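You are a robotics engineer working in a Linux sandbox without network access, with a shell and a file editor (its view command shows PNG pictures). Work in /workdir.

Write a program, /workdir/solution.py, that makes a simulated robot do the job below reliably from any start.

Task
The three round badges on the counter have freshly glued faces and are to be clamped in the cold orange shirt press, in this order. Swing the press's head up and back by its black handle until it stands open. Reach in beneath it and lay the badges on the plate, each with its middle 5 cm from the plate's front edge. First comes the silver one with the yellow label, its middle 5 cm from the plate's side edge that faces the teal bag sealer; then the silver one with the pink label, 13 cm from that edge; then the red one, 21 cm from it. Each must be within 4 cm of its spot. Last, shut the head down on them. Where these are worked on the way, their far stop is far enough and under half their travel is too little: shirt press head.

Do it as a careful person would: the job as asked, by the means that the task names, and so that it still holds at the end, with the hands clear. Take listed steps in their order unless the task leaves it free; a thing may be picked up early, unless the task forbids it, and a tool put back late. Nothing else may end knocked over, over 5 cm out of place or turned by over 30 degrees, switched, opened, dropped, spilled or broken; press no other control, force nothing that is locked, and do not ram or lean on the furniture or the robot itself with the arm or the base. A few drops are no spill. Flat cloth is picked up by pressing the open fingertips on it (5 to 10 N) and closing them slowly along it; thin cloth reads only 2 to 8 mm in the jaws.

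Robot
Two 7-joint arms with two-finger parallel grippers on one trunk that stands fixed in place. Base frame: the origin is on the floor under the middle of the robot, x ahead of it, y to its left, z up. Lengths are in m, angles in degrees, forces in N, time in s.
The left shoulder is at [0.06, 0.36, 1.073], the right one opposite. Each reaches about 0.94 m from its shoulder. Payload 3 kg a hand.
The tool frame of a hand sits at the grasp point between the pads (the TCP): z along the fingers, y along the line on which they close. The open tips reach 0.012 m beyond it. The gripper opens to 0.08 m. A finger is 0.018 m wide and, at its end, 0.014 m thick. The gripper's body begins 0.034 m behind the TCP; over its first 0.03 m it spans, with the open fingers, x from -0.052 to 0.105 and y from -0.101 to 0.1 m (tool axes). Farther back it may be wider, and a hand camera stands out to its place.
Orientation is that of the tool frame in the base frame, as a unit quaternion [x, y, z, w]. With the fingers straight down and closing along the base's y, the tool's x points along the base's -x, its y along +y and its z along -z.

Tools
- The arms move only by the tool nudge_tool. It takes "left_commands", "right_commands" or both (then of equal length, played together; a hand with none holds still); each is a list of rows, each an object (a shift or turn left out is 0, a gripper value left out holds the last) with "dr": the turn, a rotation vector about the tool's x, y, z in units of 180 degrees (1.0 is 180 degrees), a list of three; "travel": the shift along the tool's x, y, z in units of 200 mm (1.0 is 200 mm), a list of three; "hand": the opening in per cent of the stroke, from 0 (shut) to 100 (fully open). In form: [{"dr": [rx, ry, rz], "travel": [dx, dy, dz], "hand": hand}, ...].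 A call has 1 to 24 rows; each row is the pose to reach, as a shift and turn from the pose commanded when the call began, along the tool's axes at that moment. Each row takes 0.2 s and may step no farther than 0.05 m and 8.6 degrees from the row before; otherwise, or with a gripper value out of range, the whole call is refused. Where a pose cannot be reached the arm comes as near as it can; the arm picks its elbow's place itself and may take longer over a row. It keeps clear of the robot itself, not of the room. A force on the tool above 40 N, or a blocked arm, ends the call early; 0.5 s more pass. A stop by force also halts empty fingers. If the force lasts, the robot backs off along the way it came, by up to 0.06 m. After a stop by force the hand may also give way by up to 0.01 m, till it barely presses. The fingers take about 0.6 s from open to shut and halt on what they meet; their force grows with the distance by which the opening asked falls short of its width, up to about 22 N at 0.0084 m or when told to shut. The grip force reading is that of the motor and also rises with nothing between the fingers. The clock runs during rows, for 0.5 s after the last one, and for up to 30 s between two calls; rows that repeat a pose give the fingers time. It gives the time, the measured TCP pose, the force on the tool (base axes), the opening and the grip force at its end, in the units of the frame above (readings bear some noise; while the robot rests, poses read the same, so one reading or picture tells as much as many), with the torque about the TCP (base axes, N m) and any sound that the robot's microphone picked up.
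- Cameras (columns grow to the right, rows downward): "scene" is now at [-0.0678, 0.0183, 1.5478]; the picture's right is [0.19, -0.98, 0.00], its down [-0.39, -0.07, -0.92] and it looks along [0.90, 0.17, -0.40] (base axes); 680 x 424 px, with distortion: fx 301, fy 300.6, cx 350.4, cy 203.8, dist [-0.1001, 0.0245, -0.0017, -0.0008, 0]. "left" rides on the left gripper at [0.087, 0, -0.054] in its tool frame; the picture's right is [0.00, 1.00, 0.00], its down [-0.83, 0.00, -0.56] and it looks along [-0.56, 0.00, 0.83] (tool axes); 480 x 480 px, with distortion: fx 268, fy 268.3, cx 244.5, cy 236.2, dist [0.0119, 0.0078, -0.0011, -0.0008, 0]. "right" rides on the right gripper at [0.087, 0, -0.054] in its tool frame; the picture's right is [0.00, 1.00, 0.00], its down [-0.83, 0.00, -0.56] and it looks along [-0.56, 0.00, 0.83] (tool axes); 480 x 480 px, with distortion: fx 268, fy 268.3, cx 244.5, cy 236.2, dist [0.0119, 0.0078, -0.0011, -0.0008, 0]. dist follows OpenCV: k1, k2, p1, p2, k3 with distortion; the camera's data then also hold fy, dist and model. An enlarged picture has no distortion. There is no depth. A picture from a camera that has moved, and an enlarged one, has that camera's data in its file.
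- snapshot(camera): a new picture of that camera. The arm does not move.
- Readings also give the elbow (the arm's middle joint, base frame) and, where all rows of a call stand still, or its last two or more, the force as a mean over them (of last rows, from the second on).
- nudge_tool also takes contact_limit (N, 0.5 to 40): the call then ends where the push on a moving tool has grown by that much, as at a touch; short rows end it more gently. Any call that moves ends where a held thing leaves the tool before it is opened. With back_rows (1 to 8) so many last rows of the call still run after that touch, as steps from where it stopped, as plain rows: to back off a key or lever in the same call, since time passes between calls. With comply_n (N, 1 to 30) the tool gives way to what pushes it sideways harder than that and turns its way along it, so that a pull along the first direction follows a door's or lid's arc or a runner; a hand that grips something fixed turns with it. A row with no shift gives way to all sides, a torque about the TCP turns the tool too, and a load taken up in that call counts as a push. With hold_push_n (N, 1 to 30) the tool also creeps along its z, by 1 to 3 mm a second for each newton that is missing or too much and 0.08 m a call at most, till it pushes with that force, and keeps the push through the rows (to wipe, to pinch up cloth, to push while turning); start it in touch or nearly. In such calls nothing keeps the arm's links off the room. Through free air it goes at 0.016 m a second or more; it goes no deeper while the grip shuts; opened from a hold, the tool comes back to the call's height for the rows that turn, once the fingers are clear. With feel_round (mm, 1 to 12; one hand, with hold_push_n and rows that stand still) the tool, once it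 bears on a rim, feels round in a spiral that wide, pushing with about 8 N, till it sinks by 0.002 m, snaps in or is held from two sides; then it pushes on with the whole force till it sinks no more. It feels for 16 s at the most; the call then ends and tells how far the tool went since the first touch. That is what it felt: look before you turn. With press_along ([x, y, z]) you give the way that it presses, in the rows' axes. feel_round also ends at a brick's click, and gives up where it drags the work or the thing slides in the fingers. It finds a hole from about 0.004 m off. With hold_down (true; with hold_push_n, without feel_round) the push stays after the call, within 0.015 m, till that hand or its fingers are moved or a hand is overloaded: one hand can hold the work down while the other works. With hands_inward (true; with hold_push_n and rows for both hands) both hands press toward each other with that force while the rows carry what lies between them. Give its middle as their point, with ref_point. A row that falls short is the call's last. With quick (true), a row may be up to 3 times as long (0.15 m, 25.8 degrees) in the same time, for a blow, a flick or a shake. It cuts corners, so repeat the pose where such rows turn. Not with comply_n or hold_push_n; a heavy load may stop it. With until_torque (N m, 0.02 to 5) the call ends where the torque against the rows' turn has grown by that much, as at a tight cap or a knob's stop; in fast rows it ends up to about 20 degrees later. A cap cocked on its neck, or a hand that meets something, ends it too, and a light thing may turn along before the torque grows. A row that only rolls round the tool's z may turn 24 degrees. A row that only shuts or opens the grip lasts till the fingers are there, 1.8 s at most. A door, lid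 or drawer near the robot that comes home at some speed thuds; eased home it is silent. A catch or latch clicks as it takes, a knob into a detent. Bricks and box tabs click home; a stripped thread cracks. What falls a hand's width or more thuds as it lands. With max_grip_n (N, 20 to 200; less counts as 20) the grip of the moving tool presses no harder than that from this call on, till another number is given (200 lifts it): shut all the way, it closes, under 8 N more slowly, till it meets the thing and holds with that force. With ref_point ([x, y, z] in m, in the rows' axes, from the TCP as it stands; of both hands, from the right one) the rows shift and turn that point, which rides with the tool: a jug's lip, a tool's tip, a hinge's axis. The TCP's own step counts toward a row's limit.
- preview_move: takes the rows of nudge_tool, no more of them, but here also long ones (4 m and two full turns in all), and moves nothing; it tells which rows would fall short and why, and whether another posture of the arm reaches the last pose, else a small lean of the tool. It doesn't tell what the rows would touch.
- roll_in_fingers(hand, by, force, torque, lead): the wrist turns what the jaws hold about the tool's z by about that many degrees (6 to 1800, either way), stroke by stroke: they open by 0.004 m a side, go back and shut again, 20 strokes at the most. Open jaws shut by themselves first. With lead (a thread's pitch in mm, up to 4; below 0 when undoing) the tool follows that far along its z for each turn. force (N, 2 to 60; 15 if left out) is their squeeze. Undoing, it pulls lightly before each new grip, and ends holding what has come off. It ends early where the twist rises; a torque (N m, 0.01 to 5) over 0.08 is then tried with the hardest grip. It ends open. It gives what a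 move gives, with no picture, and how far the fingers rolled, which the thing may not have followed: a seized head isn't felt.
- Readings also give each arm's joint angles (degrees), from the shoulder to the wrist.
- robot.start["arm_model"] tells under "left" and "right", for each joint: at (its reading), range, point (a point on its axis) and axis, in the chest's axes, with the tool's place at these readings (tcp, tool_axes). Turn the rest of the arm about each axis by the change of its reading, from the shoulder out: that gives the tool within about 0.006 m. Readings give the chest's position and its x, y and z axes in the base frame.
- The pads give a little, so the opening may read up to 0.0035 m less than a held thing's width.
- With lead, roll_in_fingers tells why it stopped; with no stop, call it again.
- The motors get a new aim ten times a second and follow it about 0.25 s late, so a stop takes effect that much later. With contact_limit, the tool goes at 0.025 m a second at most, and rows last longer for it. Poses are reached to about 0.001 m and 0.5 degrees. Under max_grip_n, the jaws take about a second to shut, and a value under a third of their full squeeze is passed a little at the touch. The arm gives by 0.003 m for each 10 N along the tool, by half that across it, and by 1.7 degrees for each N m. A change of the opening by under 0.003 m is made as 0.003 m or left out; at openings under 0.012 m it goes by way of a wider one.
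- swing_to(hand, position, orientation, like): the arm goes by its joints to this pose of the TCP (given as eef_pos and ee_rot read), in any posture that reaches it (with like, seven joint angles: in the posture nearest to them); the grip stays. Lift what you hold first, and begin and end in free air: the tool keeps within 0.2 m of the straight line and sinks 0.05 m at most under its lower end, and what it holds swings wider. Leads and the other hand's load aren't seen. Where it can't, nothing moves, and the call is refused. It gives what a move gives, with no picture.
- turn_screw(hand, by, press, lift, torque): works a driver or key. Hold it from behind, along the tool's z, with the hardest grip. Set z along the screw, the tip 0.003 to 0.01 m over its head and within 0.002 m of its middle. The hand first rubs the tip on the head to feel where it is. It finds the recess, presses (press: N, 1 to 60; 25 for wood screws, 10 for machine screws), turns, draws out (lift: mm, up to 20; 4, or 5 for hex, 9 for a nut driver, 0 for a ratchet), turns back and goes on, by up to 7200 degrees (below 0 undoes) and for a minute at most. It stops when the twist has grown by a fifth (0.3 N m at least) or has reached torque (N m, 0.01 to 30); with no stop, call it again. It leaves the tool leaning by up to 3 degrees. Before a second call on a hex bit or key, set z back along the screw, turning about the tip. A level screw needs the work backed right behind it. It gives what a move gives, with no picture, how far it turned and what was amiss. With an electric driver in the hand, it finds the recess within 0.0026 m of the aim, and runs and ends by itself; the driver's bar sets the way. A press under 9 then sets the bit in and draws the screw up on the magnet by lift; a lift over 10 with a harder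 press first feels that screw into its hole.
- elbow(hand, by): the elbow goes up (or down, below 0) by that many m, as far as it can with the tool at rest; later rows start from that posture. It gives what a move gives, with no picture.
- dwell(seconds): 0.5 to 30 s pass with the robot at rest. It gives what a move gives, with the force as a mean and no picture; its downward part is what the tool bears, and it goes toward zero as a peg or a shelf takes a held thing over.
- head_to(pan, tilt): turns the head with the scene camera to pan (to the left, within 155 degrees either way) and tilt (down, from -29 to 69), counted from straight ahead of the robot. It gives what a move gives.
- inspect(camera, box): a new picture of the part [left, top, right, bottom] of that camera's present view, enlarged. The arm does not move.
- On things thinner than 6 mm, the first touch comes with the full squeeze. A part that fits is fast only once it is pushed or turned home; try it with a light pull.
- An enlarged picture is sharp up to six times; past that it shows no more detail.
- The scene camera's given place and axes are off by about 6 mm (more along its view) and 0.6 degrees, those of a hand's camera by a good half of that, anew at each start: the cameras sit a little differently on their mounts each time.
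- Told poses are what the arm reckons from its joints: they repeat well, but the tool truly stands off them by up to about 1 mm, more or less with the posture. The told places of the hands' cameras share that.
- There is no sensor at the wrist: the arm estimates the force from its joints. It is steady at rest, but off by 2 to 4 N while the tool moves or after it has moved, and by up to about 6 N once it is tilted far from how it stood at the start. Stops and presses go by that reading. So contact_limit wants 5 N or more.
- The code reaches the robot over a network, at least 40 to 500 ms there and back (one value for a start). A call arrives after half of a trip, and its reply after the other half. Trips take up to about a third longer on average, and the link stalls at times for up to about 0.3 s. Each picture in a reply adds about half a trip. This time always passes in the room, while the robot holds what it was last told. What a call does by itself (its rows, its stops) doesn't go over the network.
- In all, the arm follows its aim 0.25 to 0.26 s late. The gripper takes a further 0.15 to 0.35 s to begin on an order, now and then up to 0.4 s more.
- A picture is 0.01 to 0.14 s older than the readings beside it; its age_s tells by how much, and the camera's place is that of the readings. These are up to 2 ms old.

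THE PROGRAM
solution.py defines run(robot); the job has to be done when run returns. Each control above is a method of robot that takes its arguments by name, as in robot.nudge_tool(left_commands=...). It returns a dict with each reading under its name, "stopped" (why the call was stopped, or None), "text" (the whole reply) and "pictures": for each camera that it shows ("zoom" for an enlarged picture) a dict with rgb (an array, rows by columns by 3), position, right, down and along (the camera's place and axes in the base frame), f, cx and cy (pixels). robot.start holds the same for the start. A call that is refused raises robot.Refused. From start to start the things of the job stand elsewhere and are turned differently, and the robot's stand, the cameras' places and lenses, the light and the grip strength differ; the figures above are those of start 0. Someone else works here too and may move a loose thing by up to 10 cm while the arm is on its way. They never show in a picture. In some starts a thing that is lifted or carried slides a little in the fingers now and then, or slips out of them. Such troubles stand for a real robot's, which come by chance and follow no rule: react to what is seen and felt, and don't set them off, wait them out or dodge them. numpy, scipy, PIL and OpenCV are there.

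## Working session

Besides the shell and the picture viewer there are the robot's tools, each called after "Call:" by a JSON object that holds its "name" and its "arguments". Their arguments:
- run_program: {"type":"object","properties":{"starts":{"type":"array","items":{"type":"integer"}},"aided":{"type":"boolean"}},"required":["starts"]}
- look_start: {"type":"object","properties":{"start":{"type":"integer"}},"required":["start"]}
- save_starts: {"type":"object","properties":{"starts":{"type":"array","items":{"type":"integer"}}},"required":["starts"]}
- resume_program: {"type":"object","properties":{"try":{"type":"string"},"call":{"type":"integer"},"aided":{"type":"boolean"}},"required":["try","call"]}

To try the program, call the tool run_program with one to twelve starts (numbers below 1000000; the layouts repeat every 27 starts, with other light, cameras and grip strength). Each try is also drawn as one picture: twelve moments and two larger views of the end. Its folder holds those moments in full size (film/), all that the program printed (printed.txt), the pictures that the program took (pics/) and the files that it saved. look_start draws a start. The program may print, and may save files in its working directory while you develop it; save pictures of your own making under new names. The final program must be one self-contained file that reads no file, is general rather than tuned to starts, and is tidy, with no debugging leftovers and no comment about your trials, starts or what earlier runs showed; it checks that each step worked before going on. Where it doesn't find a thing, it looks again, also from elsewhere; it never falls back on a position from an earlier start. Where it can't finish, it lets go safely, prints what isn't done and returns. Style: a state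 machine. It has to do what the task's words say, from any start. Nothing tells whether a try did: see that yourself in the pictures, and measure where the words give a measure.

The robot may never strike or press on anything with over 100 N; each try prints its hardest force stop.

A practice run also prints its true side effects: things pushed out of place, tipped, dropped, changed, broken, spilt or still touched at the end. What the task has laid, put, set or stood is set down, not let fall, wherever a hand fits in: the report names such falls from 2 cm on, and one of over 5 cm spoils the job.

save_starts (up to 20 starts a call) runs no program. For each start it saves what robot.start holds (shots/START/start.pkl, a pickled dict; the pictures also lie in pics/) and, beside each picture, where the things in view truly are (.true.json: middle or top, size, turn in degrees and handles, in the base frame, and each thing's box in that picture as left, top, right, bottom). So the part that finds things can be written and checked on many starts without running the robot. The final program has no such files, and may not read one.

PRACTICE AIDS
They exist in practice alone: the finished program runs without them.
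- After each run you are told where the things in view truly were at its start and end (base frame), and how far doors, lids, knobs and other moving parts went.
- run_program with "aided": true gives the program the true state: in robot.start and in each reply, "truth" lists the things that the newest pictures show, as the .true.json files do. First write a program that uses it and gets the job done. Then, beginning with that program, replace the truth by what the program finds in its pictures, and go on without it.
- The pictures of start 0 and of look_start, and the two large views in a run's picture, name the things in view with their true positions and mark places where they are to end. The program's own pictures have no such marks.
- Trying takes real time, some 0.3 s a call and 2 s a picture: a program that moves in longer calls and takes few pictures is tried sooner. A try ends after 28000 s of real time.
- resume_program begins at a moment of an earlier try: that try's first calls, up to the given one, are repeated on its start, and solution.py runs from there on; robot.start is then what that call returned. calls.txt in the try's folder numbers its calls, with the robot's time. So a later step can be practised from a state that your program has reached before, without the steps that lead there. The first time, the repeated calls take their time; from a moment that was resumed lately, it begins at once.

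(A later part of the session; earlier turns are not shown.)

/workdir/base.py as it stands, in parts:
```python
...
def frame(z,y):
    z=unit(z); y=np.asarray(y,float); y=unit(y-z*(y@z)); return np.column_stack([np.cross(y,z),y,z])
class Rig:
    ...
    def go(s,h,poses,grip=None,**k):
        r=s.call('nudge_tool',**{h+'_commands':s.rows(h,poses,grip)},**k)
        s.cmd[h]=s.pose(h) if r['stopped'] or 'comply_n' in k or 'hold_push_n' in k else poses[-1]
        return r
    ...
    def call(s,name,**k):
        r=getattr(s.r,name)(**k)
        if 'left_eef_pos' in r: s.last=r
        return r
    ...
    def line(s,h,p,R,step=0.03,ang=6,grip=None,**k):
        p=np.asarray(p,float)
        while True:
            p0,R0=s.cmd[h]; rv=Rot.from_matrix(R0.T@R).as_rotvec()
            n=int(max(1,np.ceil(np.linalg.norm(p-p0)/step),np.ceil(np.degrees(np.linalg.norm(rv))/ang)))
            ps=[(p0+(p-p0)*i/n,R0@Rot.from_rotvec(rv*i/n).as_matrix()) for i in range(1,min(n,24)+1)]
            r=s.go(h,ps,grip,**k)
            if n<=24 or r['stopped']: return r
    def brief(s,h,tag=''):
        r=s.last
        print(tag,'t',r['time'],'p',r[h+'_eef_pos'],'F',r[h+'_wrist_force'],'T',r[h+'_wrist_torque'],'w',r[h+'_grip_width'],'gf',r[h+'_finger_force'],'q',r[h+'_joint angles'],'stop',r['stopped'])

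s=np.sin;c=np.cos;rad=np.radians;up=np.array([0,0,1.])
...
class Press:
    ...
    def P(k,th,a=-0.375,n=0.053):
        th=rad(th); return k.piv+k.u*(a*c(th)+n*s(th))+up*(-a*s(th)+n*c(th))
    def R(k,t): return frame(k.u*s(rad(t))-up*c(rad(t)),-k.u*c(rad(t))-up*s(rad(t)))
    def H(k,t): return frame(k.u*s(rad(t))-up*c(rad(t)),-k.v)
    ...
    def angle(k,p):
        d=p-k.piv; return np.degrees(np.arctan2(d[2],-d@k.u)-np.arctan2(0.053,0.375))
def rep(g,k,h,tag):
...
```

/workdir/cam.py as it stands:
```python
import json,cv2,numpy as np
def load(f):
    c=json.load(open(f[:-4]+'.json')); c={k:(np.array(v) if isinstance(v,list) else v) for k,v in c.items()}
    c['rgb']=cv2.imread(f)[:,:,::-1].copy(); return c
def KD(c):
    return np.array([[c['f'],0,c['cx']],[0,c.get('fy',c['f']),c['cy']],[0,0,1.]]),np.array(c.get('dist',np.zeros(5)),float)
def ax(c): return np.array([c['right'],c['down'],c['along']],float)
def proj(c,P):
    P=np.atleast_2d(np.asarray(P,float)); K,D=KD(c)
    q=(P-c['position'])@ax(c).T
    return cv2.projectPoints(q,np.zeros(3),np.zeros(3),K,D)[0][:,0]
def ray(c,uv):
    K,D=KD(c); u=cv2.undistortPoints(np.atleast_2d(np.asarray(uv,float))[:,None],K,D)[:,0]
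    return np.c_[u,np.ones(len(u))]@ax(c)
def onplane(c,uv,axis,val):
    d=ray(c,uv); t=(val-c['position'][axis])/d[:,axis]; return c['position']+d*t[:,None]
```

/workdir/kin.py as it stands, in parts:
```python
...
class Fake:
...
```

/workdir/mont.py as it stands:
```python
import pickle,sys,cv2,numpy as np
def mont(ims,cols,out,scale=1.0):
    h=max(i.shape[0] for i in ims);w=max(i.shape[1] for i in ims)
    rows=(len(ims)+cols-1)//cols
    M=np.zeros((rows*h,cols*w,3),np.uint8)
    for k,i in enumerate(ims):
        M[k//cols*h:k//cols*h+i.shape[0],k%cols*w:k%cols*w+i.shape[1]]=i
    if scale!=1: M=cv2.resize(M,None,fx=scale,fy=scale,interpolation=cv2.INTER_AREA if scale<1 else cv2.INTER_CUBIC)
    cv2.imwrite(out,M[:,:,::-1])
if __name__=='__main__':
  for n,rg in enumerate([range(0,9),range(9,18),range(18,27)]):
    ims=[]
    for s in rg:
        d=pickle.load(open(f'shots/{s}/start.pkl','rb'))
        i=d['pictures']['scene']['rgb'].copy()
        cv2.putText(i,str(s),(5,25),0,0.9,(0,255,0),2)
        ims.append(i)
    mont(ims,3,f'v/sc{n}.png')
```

View /workdir/v/a.png

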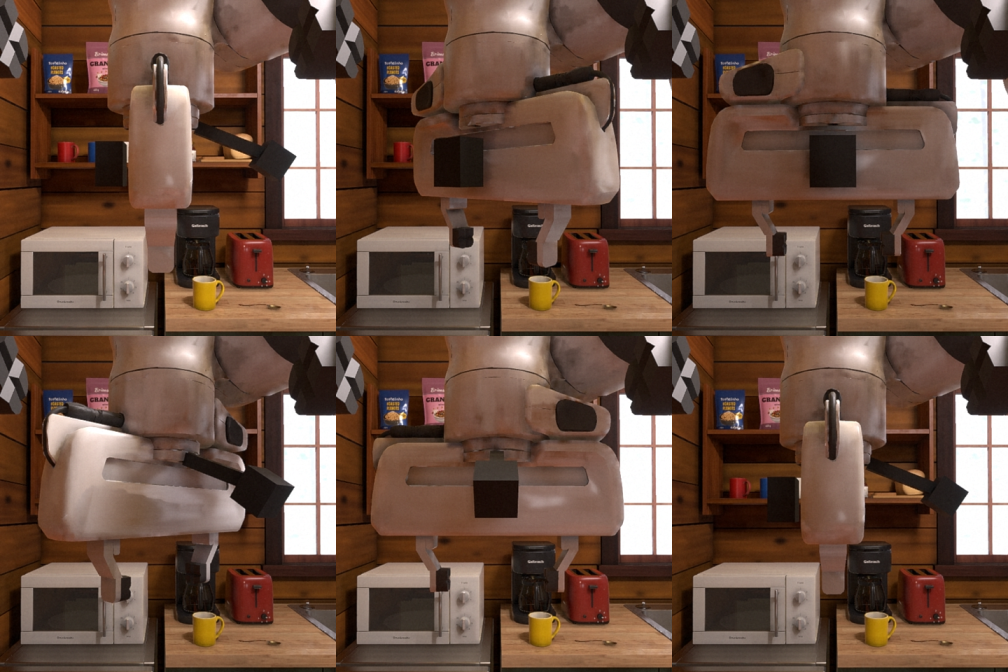

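```bash
cd /workdir; cat > t1.py <<'E'
from cam import *
from base import *
from mont import mont
def grid(f,yaw,plane,ax,out):
    cm=load(f); p=np.array([0.4798,-0.1197,1.3005]); R=Rot.from_rotvec([0,0,rad(yaw)]).as_matrix()@frame([0,0,-1],[0,1,0])
    # resample on plane
    a=np.arange(-0.11,0.11,0.0002); z=np.arange(-0.12,0.02,0.0002)
    A,Z=np.meshgrid(a,z); P=np.zeros(A.shape+(3,)); P[...,ax]=A; P[...,2]=Z; P[...,1-ax]=plane
    uv=proj(cm,(P.reshape(-1,3)@R.T+p)).reshape(A.shape+(2,)).astype(np.float32)
    im=cv2.remap(cm['rgb'],uv[...,0],uv[...,1],cv2.INTER_CUBIC)
    im=(255*(im/255.)**0.7).astype(np.uint8)
    for k in range(-11,11):
        x=int((k*0.01+0.11)/0.0002); cv2.line(im,(x,0),(x,700),(0,255,0) if k%5==0 else (0,120,0),1); cv2.putText(im,str(k*10),(x+2,12),0,0.4,(255,255,0))
    for k in range(-12,2):
        y=int((k*0.01+0.12)/0.0002); cv2.line(im,(0,y),(1100,y),(0,255,0) if k%5==0 else (0,120,0),1); cv2.putText(im,str(k*10),(2,y-2),0,0.4,(255,255,0))
    return im
mont([grid('runs/012_start15/pics/019_zoom.png',0,0.017,0,''),grid('runs/012_start15/pics/011_zoom.png',90,-0.005,1,'')],1,'v/a.png')
E
python3 t1.py
```

```text
(no output)
```

View /workdir/v/a.png

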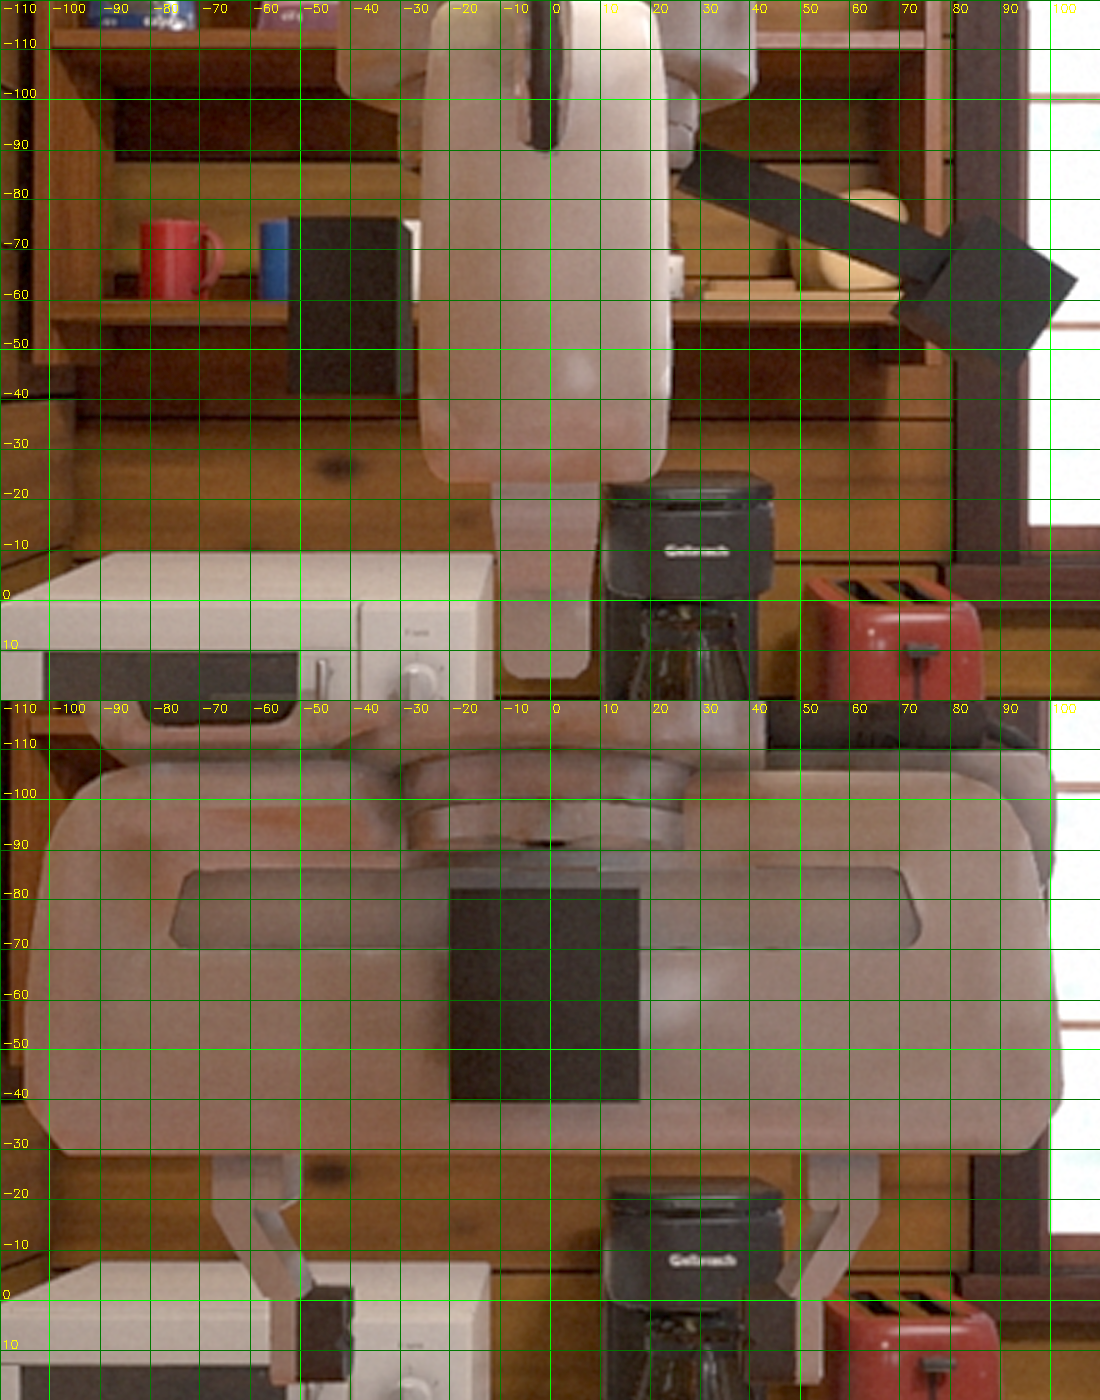

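```bash
cd /workdir; cat >> base.py <<'E'
def dense(start,poses,step=0.045,ang=8):
    out=[];p0,R0=start
    for p,R in poses:
        rv=Rot.from_matrix(R0.T@R).as_rotvec()
        n=int(max(1,np.ceil(np.linalg.norm(p-p0)/step),np.ceil(np.degrees(np.linalg.norm(rv))/ang)))
        out+=[(p0+(p-p0)*i/n,R0@Rot.from_rotvec(rv*i/n).as_matrix()) for i in range(1,n+1)]
        p0,R0=p,R
    return out[:24]
E
cat base.py > solution.py; cat >> solution.py <<'E'
def run(robot):
    g=Rig(robot); h='right'; k=Press(robot)
    tr=lambda th: np.interp(th,[0,42,55],[66,68,87])
    phi=19
    Z=Rot.from_rotvec([0,0,-rad(phi)]).as_matrix()
    def pose(x,back=0.0,gap=0):
        Q=k.H(tr(x)-x)
        hgt=0.0105+0.009*c(rad(phi))-0.04*s(rad(phi))
        return k.P(x)-k.v*0.078-Q[:,0]*(hgt+gap)-Q[:,2]*back,Q@Z
    def cur():
        p,Q=g.pose(h); Q=Q@Z.T; return k.angle(p+Q[:,0]*0.006)
    g.line(h,k.P(0)+up*0.2-k.u*0.1,k.R(10),grip=100)
    g.line(h,k.P(0)+up*0.12-k.u*0.1,k.H(30))
    g.line(h,*pose(0,0.07,0.006))
    g.line(h,*pose(0,0,0.006),step=0.015); g.brief(h); rep(g,k,h,'in')
    for i in range(45):
        a=cur()
        if a<44: xs=np.arange(a+3,51,3)[:24]
        elif a<50: xs=np.arange(a+1,54,1)[:24]
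        else: xs=np.arange(a+0.4,58.5,0.4)[:24]
        r=g.go(h,dense(g.cmd[h],[pose(x) for x in xs])); b=rep(g,k,h,f'{a:.1f}>{cur():.1f}')
        if a>45: g.brief(h)
        if b>54.7 or (a>50 and cur()<a+0.1): break
        if b<cur()-5: break
    g.brief(h); g.call('snapshot',camera='scene')
    a=cur()
    g.line(h,*pose(a,0,0.002),step=0.01);g.line(h,*pose(a,0.08,0.002)); a=rep(g,k,h,'out')
    def over(x,back=-0.0,gap=0):
        Q=k.H(np.interp(x,[0,40,55],[62,80,100])-x); return k.P(x)-k.v*0.04+Q[:,0]*(0.0195+gap)-Q[:,2]*back,Q
    g.line(h,*over(a,0.08,0.007),grip=0);g.line(h,*over(a,-0.0,0.007),step=0.015); rep(g,k,h,'over'); g.brief(h)
    for b in (45,35,25,15,5):
        g.go(h,dense(g.cmd[h],[over(x) for x in np.linspace(a,b,7)[1:]])); a=b; rep(g,k,h,f'down {b}')
    g.go(h,[over(x) for x in np.linspace(5,-2,20)[1:]],contact_limit=12); rep(g,k,h,'home'); g.brief(h)
    p,Q=g.cmd[h]; g.line(h,p+up*0.06,Q); rep(g,k,h,'clear')
E
```

```text
(no output)
```

Call:
{"name": "run_program", "arguments": {"starts": [15,2], "aided": true}}

```text
start 15: the program ran to its end; ended at 70 s after 72 calls; force stops 21, the hardest at 63 N; side effects: none; picture: runs/013_start15/film.png
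truly, at the start (base frame, m): shirt press head middle [0.762, -0.135, 0.979], turned to -0.0 degrees (shut 0.0, open 55.0); badge blank middle [0.725, 0.296, 0.883], turned -165.0 degrees; shirt press platen top [0.748, -0.135, 0.955], turned -90.0 degrees; badge blank middle [0.736, 0.417, 0.883], turned 164.0 degrees; pin badge middle [0.591, 0.58, 0.883], turned -27.0 degrees
truly, at the end (base frame, m): shirt press head middle [0.762, -0.135, 0.979], turned to -0.0 degrees (shut 0.0, open 55.0); badge blank middle [0.725, 0.296, 0.883], turned -165.0 degrees; shirt press platen top [0.748, -0.135, 0.955], turned -90.0 degrees; badge blank middle [0.736, 0.417, 0.883], turned 164.0 degrees; pin badge middle [0.591, 0.58, 0.883], turned -27.0 degrees; shirt press heat knob middle [0.497, -0.125, 0.898], turned to 0.0 degrees (shut 0.0, open 120.0); shirt press power switch middle [0.503, -0.015, 0.906], turned to -7.0 degrees (shut -7.0, open 7.0)
truly, parts that move: shirt press head turns from 0 (shut) to 55 (open) degrees: -0 at the start, -0 to 55 on the way, -0 at the end; shirt press heat knob turns from 0 (shut) to 120 (open) degrees: 0 at the start, 0 to 0 on the way, 0 at the end; shirt press power switch turns from -7 (shut) to 7 (open) degrees: -7 at the start, -7 to -7 on the way, -7 at the end
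 0.0 0.7 1.2 0.0799 ('3', '43')
33.0>35.2 ang 37.0 bar [15.  6. -8.] F -0.5 0.4 2.1 0.0799 ('3', '42')
35.2>37.4 ang 38.9 bar [13.  5. -7.] F -0.3 -0.5 2.2 0.0799 ('3', '42')
37.4>39.7 ang 41.3 bar [14.  6. -6.] F -0.9 0.2 1.7 0.0799 ('3', '40')
39.7>47.1 ang 46.9 bar [5. 2. 1.] F -36.5 10.2 -2.1 0.0799 None
47.1>51.7 ang 51.6 bar [5. 2. 2.] F -35.0 7.9 -1.3 0.0799 None
 t 43.6 p [0.7962, -0.2123, 1.3258] F [-34.2, -1.3, -10.9] T [-0.74, 0.12, 1.24] w 0.0799 gf 0.0 q [16.1, 24.0, -5.0, 58.4, -4.0, 68.1, -188.6] stop None
51.7>55.3 ang 55.0 bar [ 4.  2. -0.] F -7.4 0.4 0.1 0.0799 ('13', '63') right hand out of reach, approached as far as the arm can: row 13 (row 13: the arm is stretched; short by 0.004 m and 0.0 degrees)
 t 47.0 p [0.8179, -0.2122, 1.3353] F [-6.8, 0.1, -3.0] T [-0.38, 0.19, 0.43] w 0.0799 gf 0.0 q [14.1, 35.2, -4.1, 38.2, -2.2, 77.4, -191.2] stop stopped in row 13 (right hand): the force on the tool passed its limit at 63 N (the readings are from after the stop); the commanded pose is now the measured one
 t 47.0 p [0.8179, -0.2122, 1.3353] F [-6.8, 0.1, -3.0] T [-0.38, 0.19, 0.43] w 0.0799 gf 0.0 q [14.1, 35.2, -4.1, 38.2, -2.2, 77.4, -191.2] stop stopped in row 13 (right hand): the force on the tool passed its limit at 63 N (the readings are from after the stop); the commanded pose is now the measured one
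out ang 55.0 bar [ 6.  2. 81.] F -0.1 0.0 1.9 0.0799 None
over ang 55.0 bar [-28.   0.   1.] F -1.7 0.3 0.4 0.0 None
 t 53.2 p [0.8401, -0.1753, 1.3579] F [-1.7, 0.4, -0.5] T [-0.12, 0.02, 0.17] w 0.0 gf 33.6 q [19.5, 29.7, -7.0, 52.2, -9.4, 54.6, -161.9] stop None
down 45 ang 45.7 bar [-18.   0.   4.] F 5.7 2.7 0.0 0.0 None
down 35 ang 35.5 bar [-18.   0.   2.] F 5.5 1.8 0.1 0.0 None
down 25 ang 25.5 bar [-18.   0.   1.] F 4.2 1.4 1.4 0.0 None
down 15 ang 15.5 bar [-18.   0.  -0.] F 2.6 2.5 0.1 0.0 None
down 5 ang 5.5 bar [-18.   0.  -2.] F 2.6 0.0 3.2 0.0 None
home ang -0.0 bar [-18.   0.  -2.] F 1.5 1.4 2.0 0.0 stopped in row 19 (right hand): the force on the tool changed by as much as was asked; the commanded pose now lies on the row's line, as far along as the tool got
 t 68.3 p [0.6281, -0.1711, 1.0683] F [-1.2, 2.0, 1.7] T [-0.17, 0.33, -0.24] w 0.0 gf 34.2 q [18.6, -1.0, -1.2, 129.8, -124.0, 19.7, -45.8] stop stopped in row 19 (right hand): the force on the tool changed by as much as was asked; the commanded pose now lies on the row's line, as far along as the tool got
clear ang -0.0 bar [-72.   1.  25.] F -1.1 2.6 2.0 0.0 None

start 2: the program ran to its end; ended at 58 s after 64 calls; force stops 17, the hardest at 48 N; side effects: none; picture: runs/013_start2/film.png
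truly, at the start (base frame, m): shirt press head middle [0.762, -0.285, 0.979], turned to -0.0 degrees (shut 0.0, open 55.0); badge blank middle [0.695, 0.002, 0.883], turned 55.0 degrees; shirt press platen top [0.748, -0.285, 0.955], turned -90.0 degrees; badge blank middle [0.696, 0.16, 0.883], turned 73.0 degrees; pin badge middle [0.575, 0.276, 0.883], turned 40.0 degrees
truly, at the end (base frame, m): shirt press head middle [0.762, -0.285, 0.979], turned to -0.0 degrees (shut 0.0, open 55.0); badge blank middle [0.695, 0.002, 0.883], turned 55.0 degrees; shirt press platen top [0.748, -0.285, 0.955], turned -90.0 degrees; badge blank middle [0.696, 0.16, 0.883], turned 73.0 degrees; pin badge middle [0.575, 0.276, 0.883], turned 40.0 degrees; shirt press heat knob middle [0.497, -0.275, 0.898], turned to 0.0 degrees (shut 0.0, open 120.0); shirt press power switch middle [0.503, -0.165, 0.906], turned to -7.0 degrees (shut -7.0, open 7.0)
truly, parts that move: shirt press head turns from 0 (shut) to 55 (open) degrees: -0 at the start, -0 to 55 on the way, -0 at the end; shirt press heat knob turns from 0 (shut) to 120 (open) degrees: 0 at the start, 0 to 0 on the way, 0 at the end; shirt press power switch turns from -7 (shut) to 7 (open) degrees: -7 at the start, -7 to -7 on the way, -7 at the end
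4')
24.9>26.8 ang 28.9 bar [17.  7. -7.] F -0.3 -1.3 1.3 0.0799 ('3', '43')
26.8>29.4 ang 30.6 bar [12.  4. -5.] F 0.3 -2.0 1.1 0.0799 ('3', '43')
29.4>31.2 ang 33.4 bar [17.  7. -7.] F 0.1 -0.2 2.5 0.0799 ('3', '42')
31.2>34.1 ang 36.3 bar [18.  7. -7.] F 1.6 -1.5 1.1 0.0799 ('3', '42')
34.1>37.0 ang 38.2 bar [12.  4. -4.] F 0.0 -1.4 2.3 0.0799 ('3', '41')
37.0>47.5 ang 47.4 bar [5. 2. 1.] F -35.3 8.5 -1.2 0.0799 None
47.5>52.3 ang 52.2 bar [5. 2. 2.] F -33.8 6.3 0.3 0.0799 None
 t 34.7 p [0.7995, -0.3643, 1.3278] F [-32.5, 0.3, -11.3] T [-0.42, -0.3, 1.34] w 0.0799 gf 0.3 q [134.6, -40.2, -100.4, 62.1, -50.0, 75.3, -182.8] stop None
52.3>55.2 ang 55.0 bar [4. 2. 0.] F -1.5 -1.9 0.3 0.0799 ('12', '48')
 t 37.7 p [0.8173, -0.3633, 1.3355] F [-0.5, 0.3, -2.4] T [0.03, -0.13, 0.19] w 0.0799 gf 0.1 q [145.7, -43.8, -105.0, 48.2, -52.6, 81.7, -187.3] stop stopped in row 12 (right hand): the force on the tool passed its limit at 48 N (the readings are from after the stop); the commanded pose is now the measured one
 t 37.7 p [0.8173, -0.3633, 1.3355] F [-0.5, 0.3, -2.4] T [0.03, -0.13, 0.19] w 0.0799 gf 0.1 q [145.7, -43.8, -105.0, 48.2, -52.6, 81.7, -187.3] stop stopped in row 12 (right hand): the force on the tool passed its limit at 48 N (the readings are from after the stop); the commanded pose is now the measured one
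out ang 55.0 bar [ 6.  2. 80.] F 1.1 -2.1 1.4 0.0799 None
over ang 55.0 bar [-28.   0.   0.] F 0.6 -0.3 0.7 0.0 None
 t 43.1 p [0.8407, -0.3257, 1.3573] F [0.7, 0.7, 0.0] T [0.03, -0.11, 0.07] w 0.0 gf 12.1 q [140.3, -40.5, -104.6, 61.4, -57.1, 60.6, -155.7] stop None
down 45 ang 45.8 bar [-17.   0.   3.] F 7.7 3.2 0.4 0.0 None
down 35 ang 35.6 bar [-17.   0.   1.] F 6.3 1.3 1.0 0.0 None
down 25 ang 25.5 bar [-18.   0.  -2.] F 3.0 -0.5 1.7 0.0 None
down 15 ang 15.6 bar [-18.   0.  -2.] F 3.5 -2.5 2.0 0.0 None
down 5 ang 5.5 bar [-18.   0.  -3.] F 2.7 -1.2 1.6 0.0 None
home ang -0.0 bar [-18.   0.  -3.] F 2.3 -2.1 3.7 0.0 stopped in row 18 (right hand): the force on the tool changed by as much as was asked; the commanded pose now lies on the row's line, as far along as the tool got
 t 56.7 p [0.629, -0.3209, 1.0678] F [2.4, 3.7, 2.0] T [-0.01, -0.14, 0.08] w 0.0 gf 13.1 q [81.1, -26.8, -78.8, 135.6, -137.9, 22.8, -61.8] stop stopped in row 18 (right hand): the force on the tool changed by as much as was asked; the commanded pose now lies on the row's line, as far along as the tool got
clear ang -0.0 bar [-72.   0.  23.] F 1.5 -1.3 1.1 0.0 None
```

```bash
cd /workdir; cp solution.py probe_open.py; cat > t1.py <<'E'
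from kin import *
def tilt(h,p):
    sh=np.array([0.06,0.36 if h=='left' else -0.36,1.073]); d=np.linalg.norm((p-sh)[:2])
    for t in range(0,60):
        dz=p[2]+0.012+0.207*c(rad(t))-0.088*s(rad(t))-1.073
        if np.sqrt(0.705**2-dz**2)+0.207*s(rad(t))+0.088*c(rad(t))>d: return t
    return 99
for n in range(27):
    f=Fake(n); k=Press(f); bs=[]
    for t in f.start['truth']:
        if 'badge' in t['name'] and not any(np.allclose(t['centre'],b) for b in bs): bs.append(t['centre'])
    o=f'{n:2d} yp {k.piv[1]:.3f} '
    for b,v in zip(bs,(0.14,0.06,-0.02)):
        g=k.piv-0.378*k.u+v*k.v; g[2]=0.955; b=np.array(b)
        o+=f' | ({b[0]:.2f},{b[1]:5.2f}) dv {(b-k.piv)@k.v-0.19:.2f} L {tilt("left",b):2d} {tilt("left",g):2d} R {tilt("right",b):2d} {tilt("right",g):2d}'
    print(o)
E
python3 t1.py; ls runs/003_start0/pics runs/004_start0/pics; cat shots/3/pics/000_scene.true.json | head -c 2500
```

```text
 0 yp -0.185  | (0.57, 0.44) dv 0.44 L  0  0 R 99  0 | (0.64, 0.23) dv 0.22 L  0  0 R 10  0 | (0.62, 0.53) dv 0.53 L  0  2 R 99  0
 1 yp -0.185  | (0.74, 0.49) dv 0.49 L  0  0 R 99  0 | (0.65, 0.26) dv 0.26 L  0  0 R 19  0 | (0.62, 0.56) dv 0.55 L  0  2 R 99  0
 2 yp -0.285  | (0.69, 0.00) dv 0.10 L  0  0 R  0  0 | (0.70, 0.16) dv 0.25 L  0  6 R  9  0 | (0.57, 0.28) dv 0.37 L  0 24 R  8  0
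 3 yp -0.185  | (0.61, 0.30) dv 0.29 L  0  0 R 20  0 | (0.56, 0.44) dv 0.43 L  0  0 R 99  0 | (0.58, 0.55) dv 0.55 L  0  2 R 99  0
 4 yp -0.185  | (0.59, 0.28) dv 0.28 L  0  0 R 12  0 | (0.75, 0.37) dv 0.36 L  0  0 R 99  0 | (0.57, 0.41) dv 0.40 L  0  2 R 99  0
 5 yp -0.185  | (0.54, 0.21) dv 0.21 L  0  0 R  0  0 | (0.75, 0.20) dv 0.19 L  0  0 R 32  0 | (0.58, 0.43) dv 0.42 L  0  2 R 99  0
 6 yp -0.185  | (0.68, 0.35) dv 0.34 L  0  0 R 99  0 | (0.55, 0.37) dv 0.37 L  0  0 R 29  0 | (0.56, 0.46) dv 0.45 L  0  2 R 99  0
 7 yp -0.185  | (0.69, 0.22) dv 0.22 L  0  0 R 21  0 | (0.78, 0.39) dv 0.38 L  0  0 R 99  0 | (0.60, 0.43) dv 0.43 L  0  2 R 99  0
 8 yp -0.235  | (0.67, 0.31) dv 0.35 L  0  0 R 46  0 | (0.76, 0.15) dv 0.19 L  0  0 R 24  0 | (0.58, 0.33) dv 0.37 L  0 12 R 22  0
 9 yp -0.185  | (0.60, 0.24) dv 0.23 L  0  0 R  5  0 | (0.71, 0.26) dv 0.25 L  0  0 R 36  0 | (0.57, 0.45) dv 0.45 L  0  2 R 99  0
10 yp -0.185  | (0.68, 0.21) dv 0.21 L  0  0 R 14  0 | (0.55, 0.34) dv 0.34 L  0  0 R 21  0 | (0.58, 0.46) dv 0.45 L  0  2 R 99  0
11 yp -0.185  | (0.74, 0.43) dv 0.42 L  0  0 R 99  0 | (0.73, 0.26) dv 0.25 L  0  0 R 99  0 | (0.62, 0.44) dv 0.43 L  0  2 R 99  0
12 yp -0.868  | (0.68,-0.07) dv 0.47 L  0 47 R  0  0 | (0.70,-0.17) dv 0.41 L 12 99 R  0  0 | (0.81,-0.09) dv 0.56 L 25 99 R  1  0
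13 yp -0.235  | (0.57, 0.19) dv 0.23 L  0  0 R  0  0 | (0.67, 0.11) dv 0.15 L  0  0 R  0  0 | (0.58, 0.26) dv 0.30 L  0 12 R  5  0
14 yp -0.185  | (0.73, 0.23) dv 0.23 L  0  0 R 39  0 | (0.59, 0.31) dv 0.30 L  0  0 R 18  0 | (0.56, 0.41) dv 0.40 L  0  2 R 99  0
15 yp -0.135  | (0.72, 0.30) dv 0.24 L  0  0 R 99  0 | (0.74, 0.42) dv 0.36 L  0  0 R 99  0 | (0.59, 0.58) dv 0.52 L  0  0 R 99  0
16 yp -0.135  | (0.79, 0.26) dv 0.20 L  0  0 R 99  0 | (0.53, 0.45) dv 0.40 L  0  0 R 99  0 | (0.60, 0.51) dv 0.46 L  0  0 R 99  0
17 yp -0.185  | (0.64, 0.45) dv 0.44 L  0  0 R 99  0 | (0.60, 0.15) dv 0.14 L  0  0 R  0  0 | (0.58, 0.55) dv 0.54 L  0  2 R 99  0
18 yp -0.185  | (0.71, 0.08) dv 0.08 L  0  0 R  0  0 | (0.74, 0.52) dv 0.52 L  0  0 R 99  0 | (0.63, 0.50) dv 0.50 L  0  2 R 99  0
19 yp -0.185  | (0.55, 0.13) dv 0.13 L  0  0 R  0  0 | (0.64, 0.22) dv 0.22 L  0  0 R  8  0 | (0.57, 0.38) dv 0.37 L  0  2 R 39  0
20 yp -0.185  | (0.71, 0.29) dv 0.28 L  0  0 R 99  0 | (0.58, 0.20) dv 0.20 L  0  0 R  0  0 | (0.58, 0.36) dv 0.36 L  0  2 R 35  0
21 yp -0.185  | (0.76, 0.45) dv 0.45 L  0  0 R 99  0 | (0.72, 0.58) dv 0.58 L  0  0 R 99  0 | (0.59, 0.41) dv 0.40 L  0  2 R 99  0
22 yp -0.185  | (0.61, 0.10) dv 0.10 L  0  0 R  0  0 | (0.72, 0.38) dv 0.38 L  0  0 R 99  0 | (0.58, 0.37) dv 0.36 L  0  2 R 37  0
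23 yp -0.185  | (0.69, 0.26) dv 0.26 L  0  0 R 31  0 | (0.57, 0.25) dv 0.24 L  0  0 R  0  0 | (0.56, 0.52) dv 0.52 L  0  2 R 99  0
24 yp -0.235  | (0.67, 0.15) dv 0.20 L  0  0 R  1  0 | (0.58, 0.08) dv 0.12 L  0  0 R  0  0 | (0.58, 0.29) dv 0.33 L  0 12 R 11  0
25 yp -0.135  | (0.77, 0.37) dv 0.31 L  0  0 R 99  0 | (0.75, 0.46) dv 0.41 L  0  0 R 99  0 | (0.57, 0.56) dv 0.50 L  0  0 R 99  0
26 yp -0.797  | (0.71,-0.34) dv 0.21 L 99 28 R  0  0 | (0.82,-0.23) dv 0.37 L 99 41 R  0  0 | (0.77,-0.08) dv 0.43 L 14 99 R  0  0
runs/003_start0/pics:
000_left.json
000_left.png
000_right.json
000_right.png
000_scene.json
000_scene.png
002_right.json
002_right.png
005_right.json
005_right.png
006_zoom.json
006_zoom.png
012_left.json
012_left.png
013_scene.json
013_scene.png
015_left.json
015_left.png

runs/004_start0/pics:
000_left.json
000_left.png
000_right.json
000_right.png
000_scene.json
000_scene.png
004_right.json
004_right.png
007_scene.json
007_scene.png
009_right.json
009_right.png
011_right.json
011_right.png
013_right.json
013_right.png
015_right.json
015_right.png
{"time_s": 0.0, "things": [{"name": "shirt press head", "centre": [0.762, -0.185, 0.979], "handles": [[0.618, -0.185, 1.053]], "moves": "turns", "axis": [0.0, 1.0, 0.0], "pivot": [0.993, -0.185, 1.0], "now": -0.0, "shut_open": [0.0, 55.0], "box": [331, 143, 509, 257]}, {"name": "badge blank", "centre": [0.611, 0.296, 0.883], "size": [0.058, 0.055, 0.006], "yaw": 68.0, "tilt": 0, "foot_top_z": [0.88, 0.886], "box": [205, 259, 230, 276]}, {"name": "badge blank", "centre": [0.562, 0.44, 0.883], "size": [0.058, 0.055, 0.006], "yaw": -36.0, "tilt": 0, "foot_top_z": [0.88, 0.886], "box": [139, 273, 166, 292]}, {"name": "pin badge", "centre": [0.58, 0.55, 0.883], "size": [0.058, 0.055, 0.006], "yaw": 0.0, "tilt": 0, "foot_top_z":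 [0.88, 0.886], "box": [98, 268, 125, 287]}]}
```

```bash
cd /workdir; python3 -c "
import glob,cv2,pickle
from mont import mont
ims=[]
for n in (1,5,12,18,21,26,30,35,38):
    d=pickle.load(open(f'shots/{n}/start.pkl','rb')); i=d['pictures']['scene']['rgb'].copy(); cv2.putText(i,str(n),(5,25),0,0.9,(0,255,0),2); ims.append(i)
mont(ims,3,'v/a.png')
ims=[cv2.imread(f'runs/003_start0/pics/{f}.png')[:,:,::-1] for f in ('002_right','005_right','006_zoom','012_left','015_left','000_left')]
mont(ims,3,'v/b.png')
"
```

```text
(no output)
```

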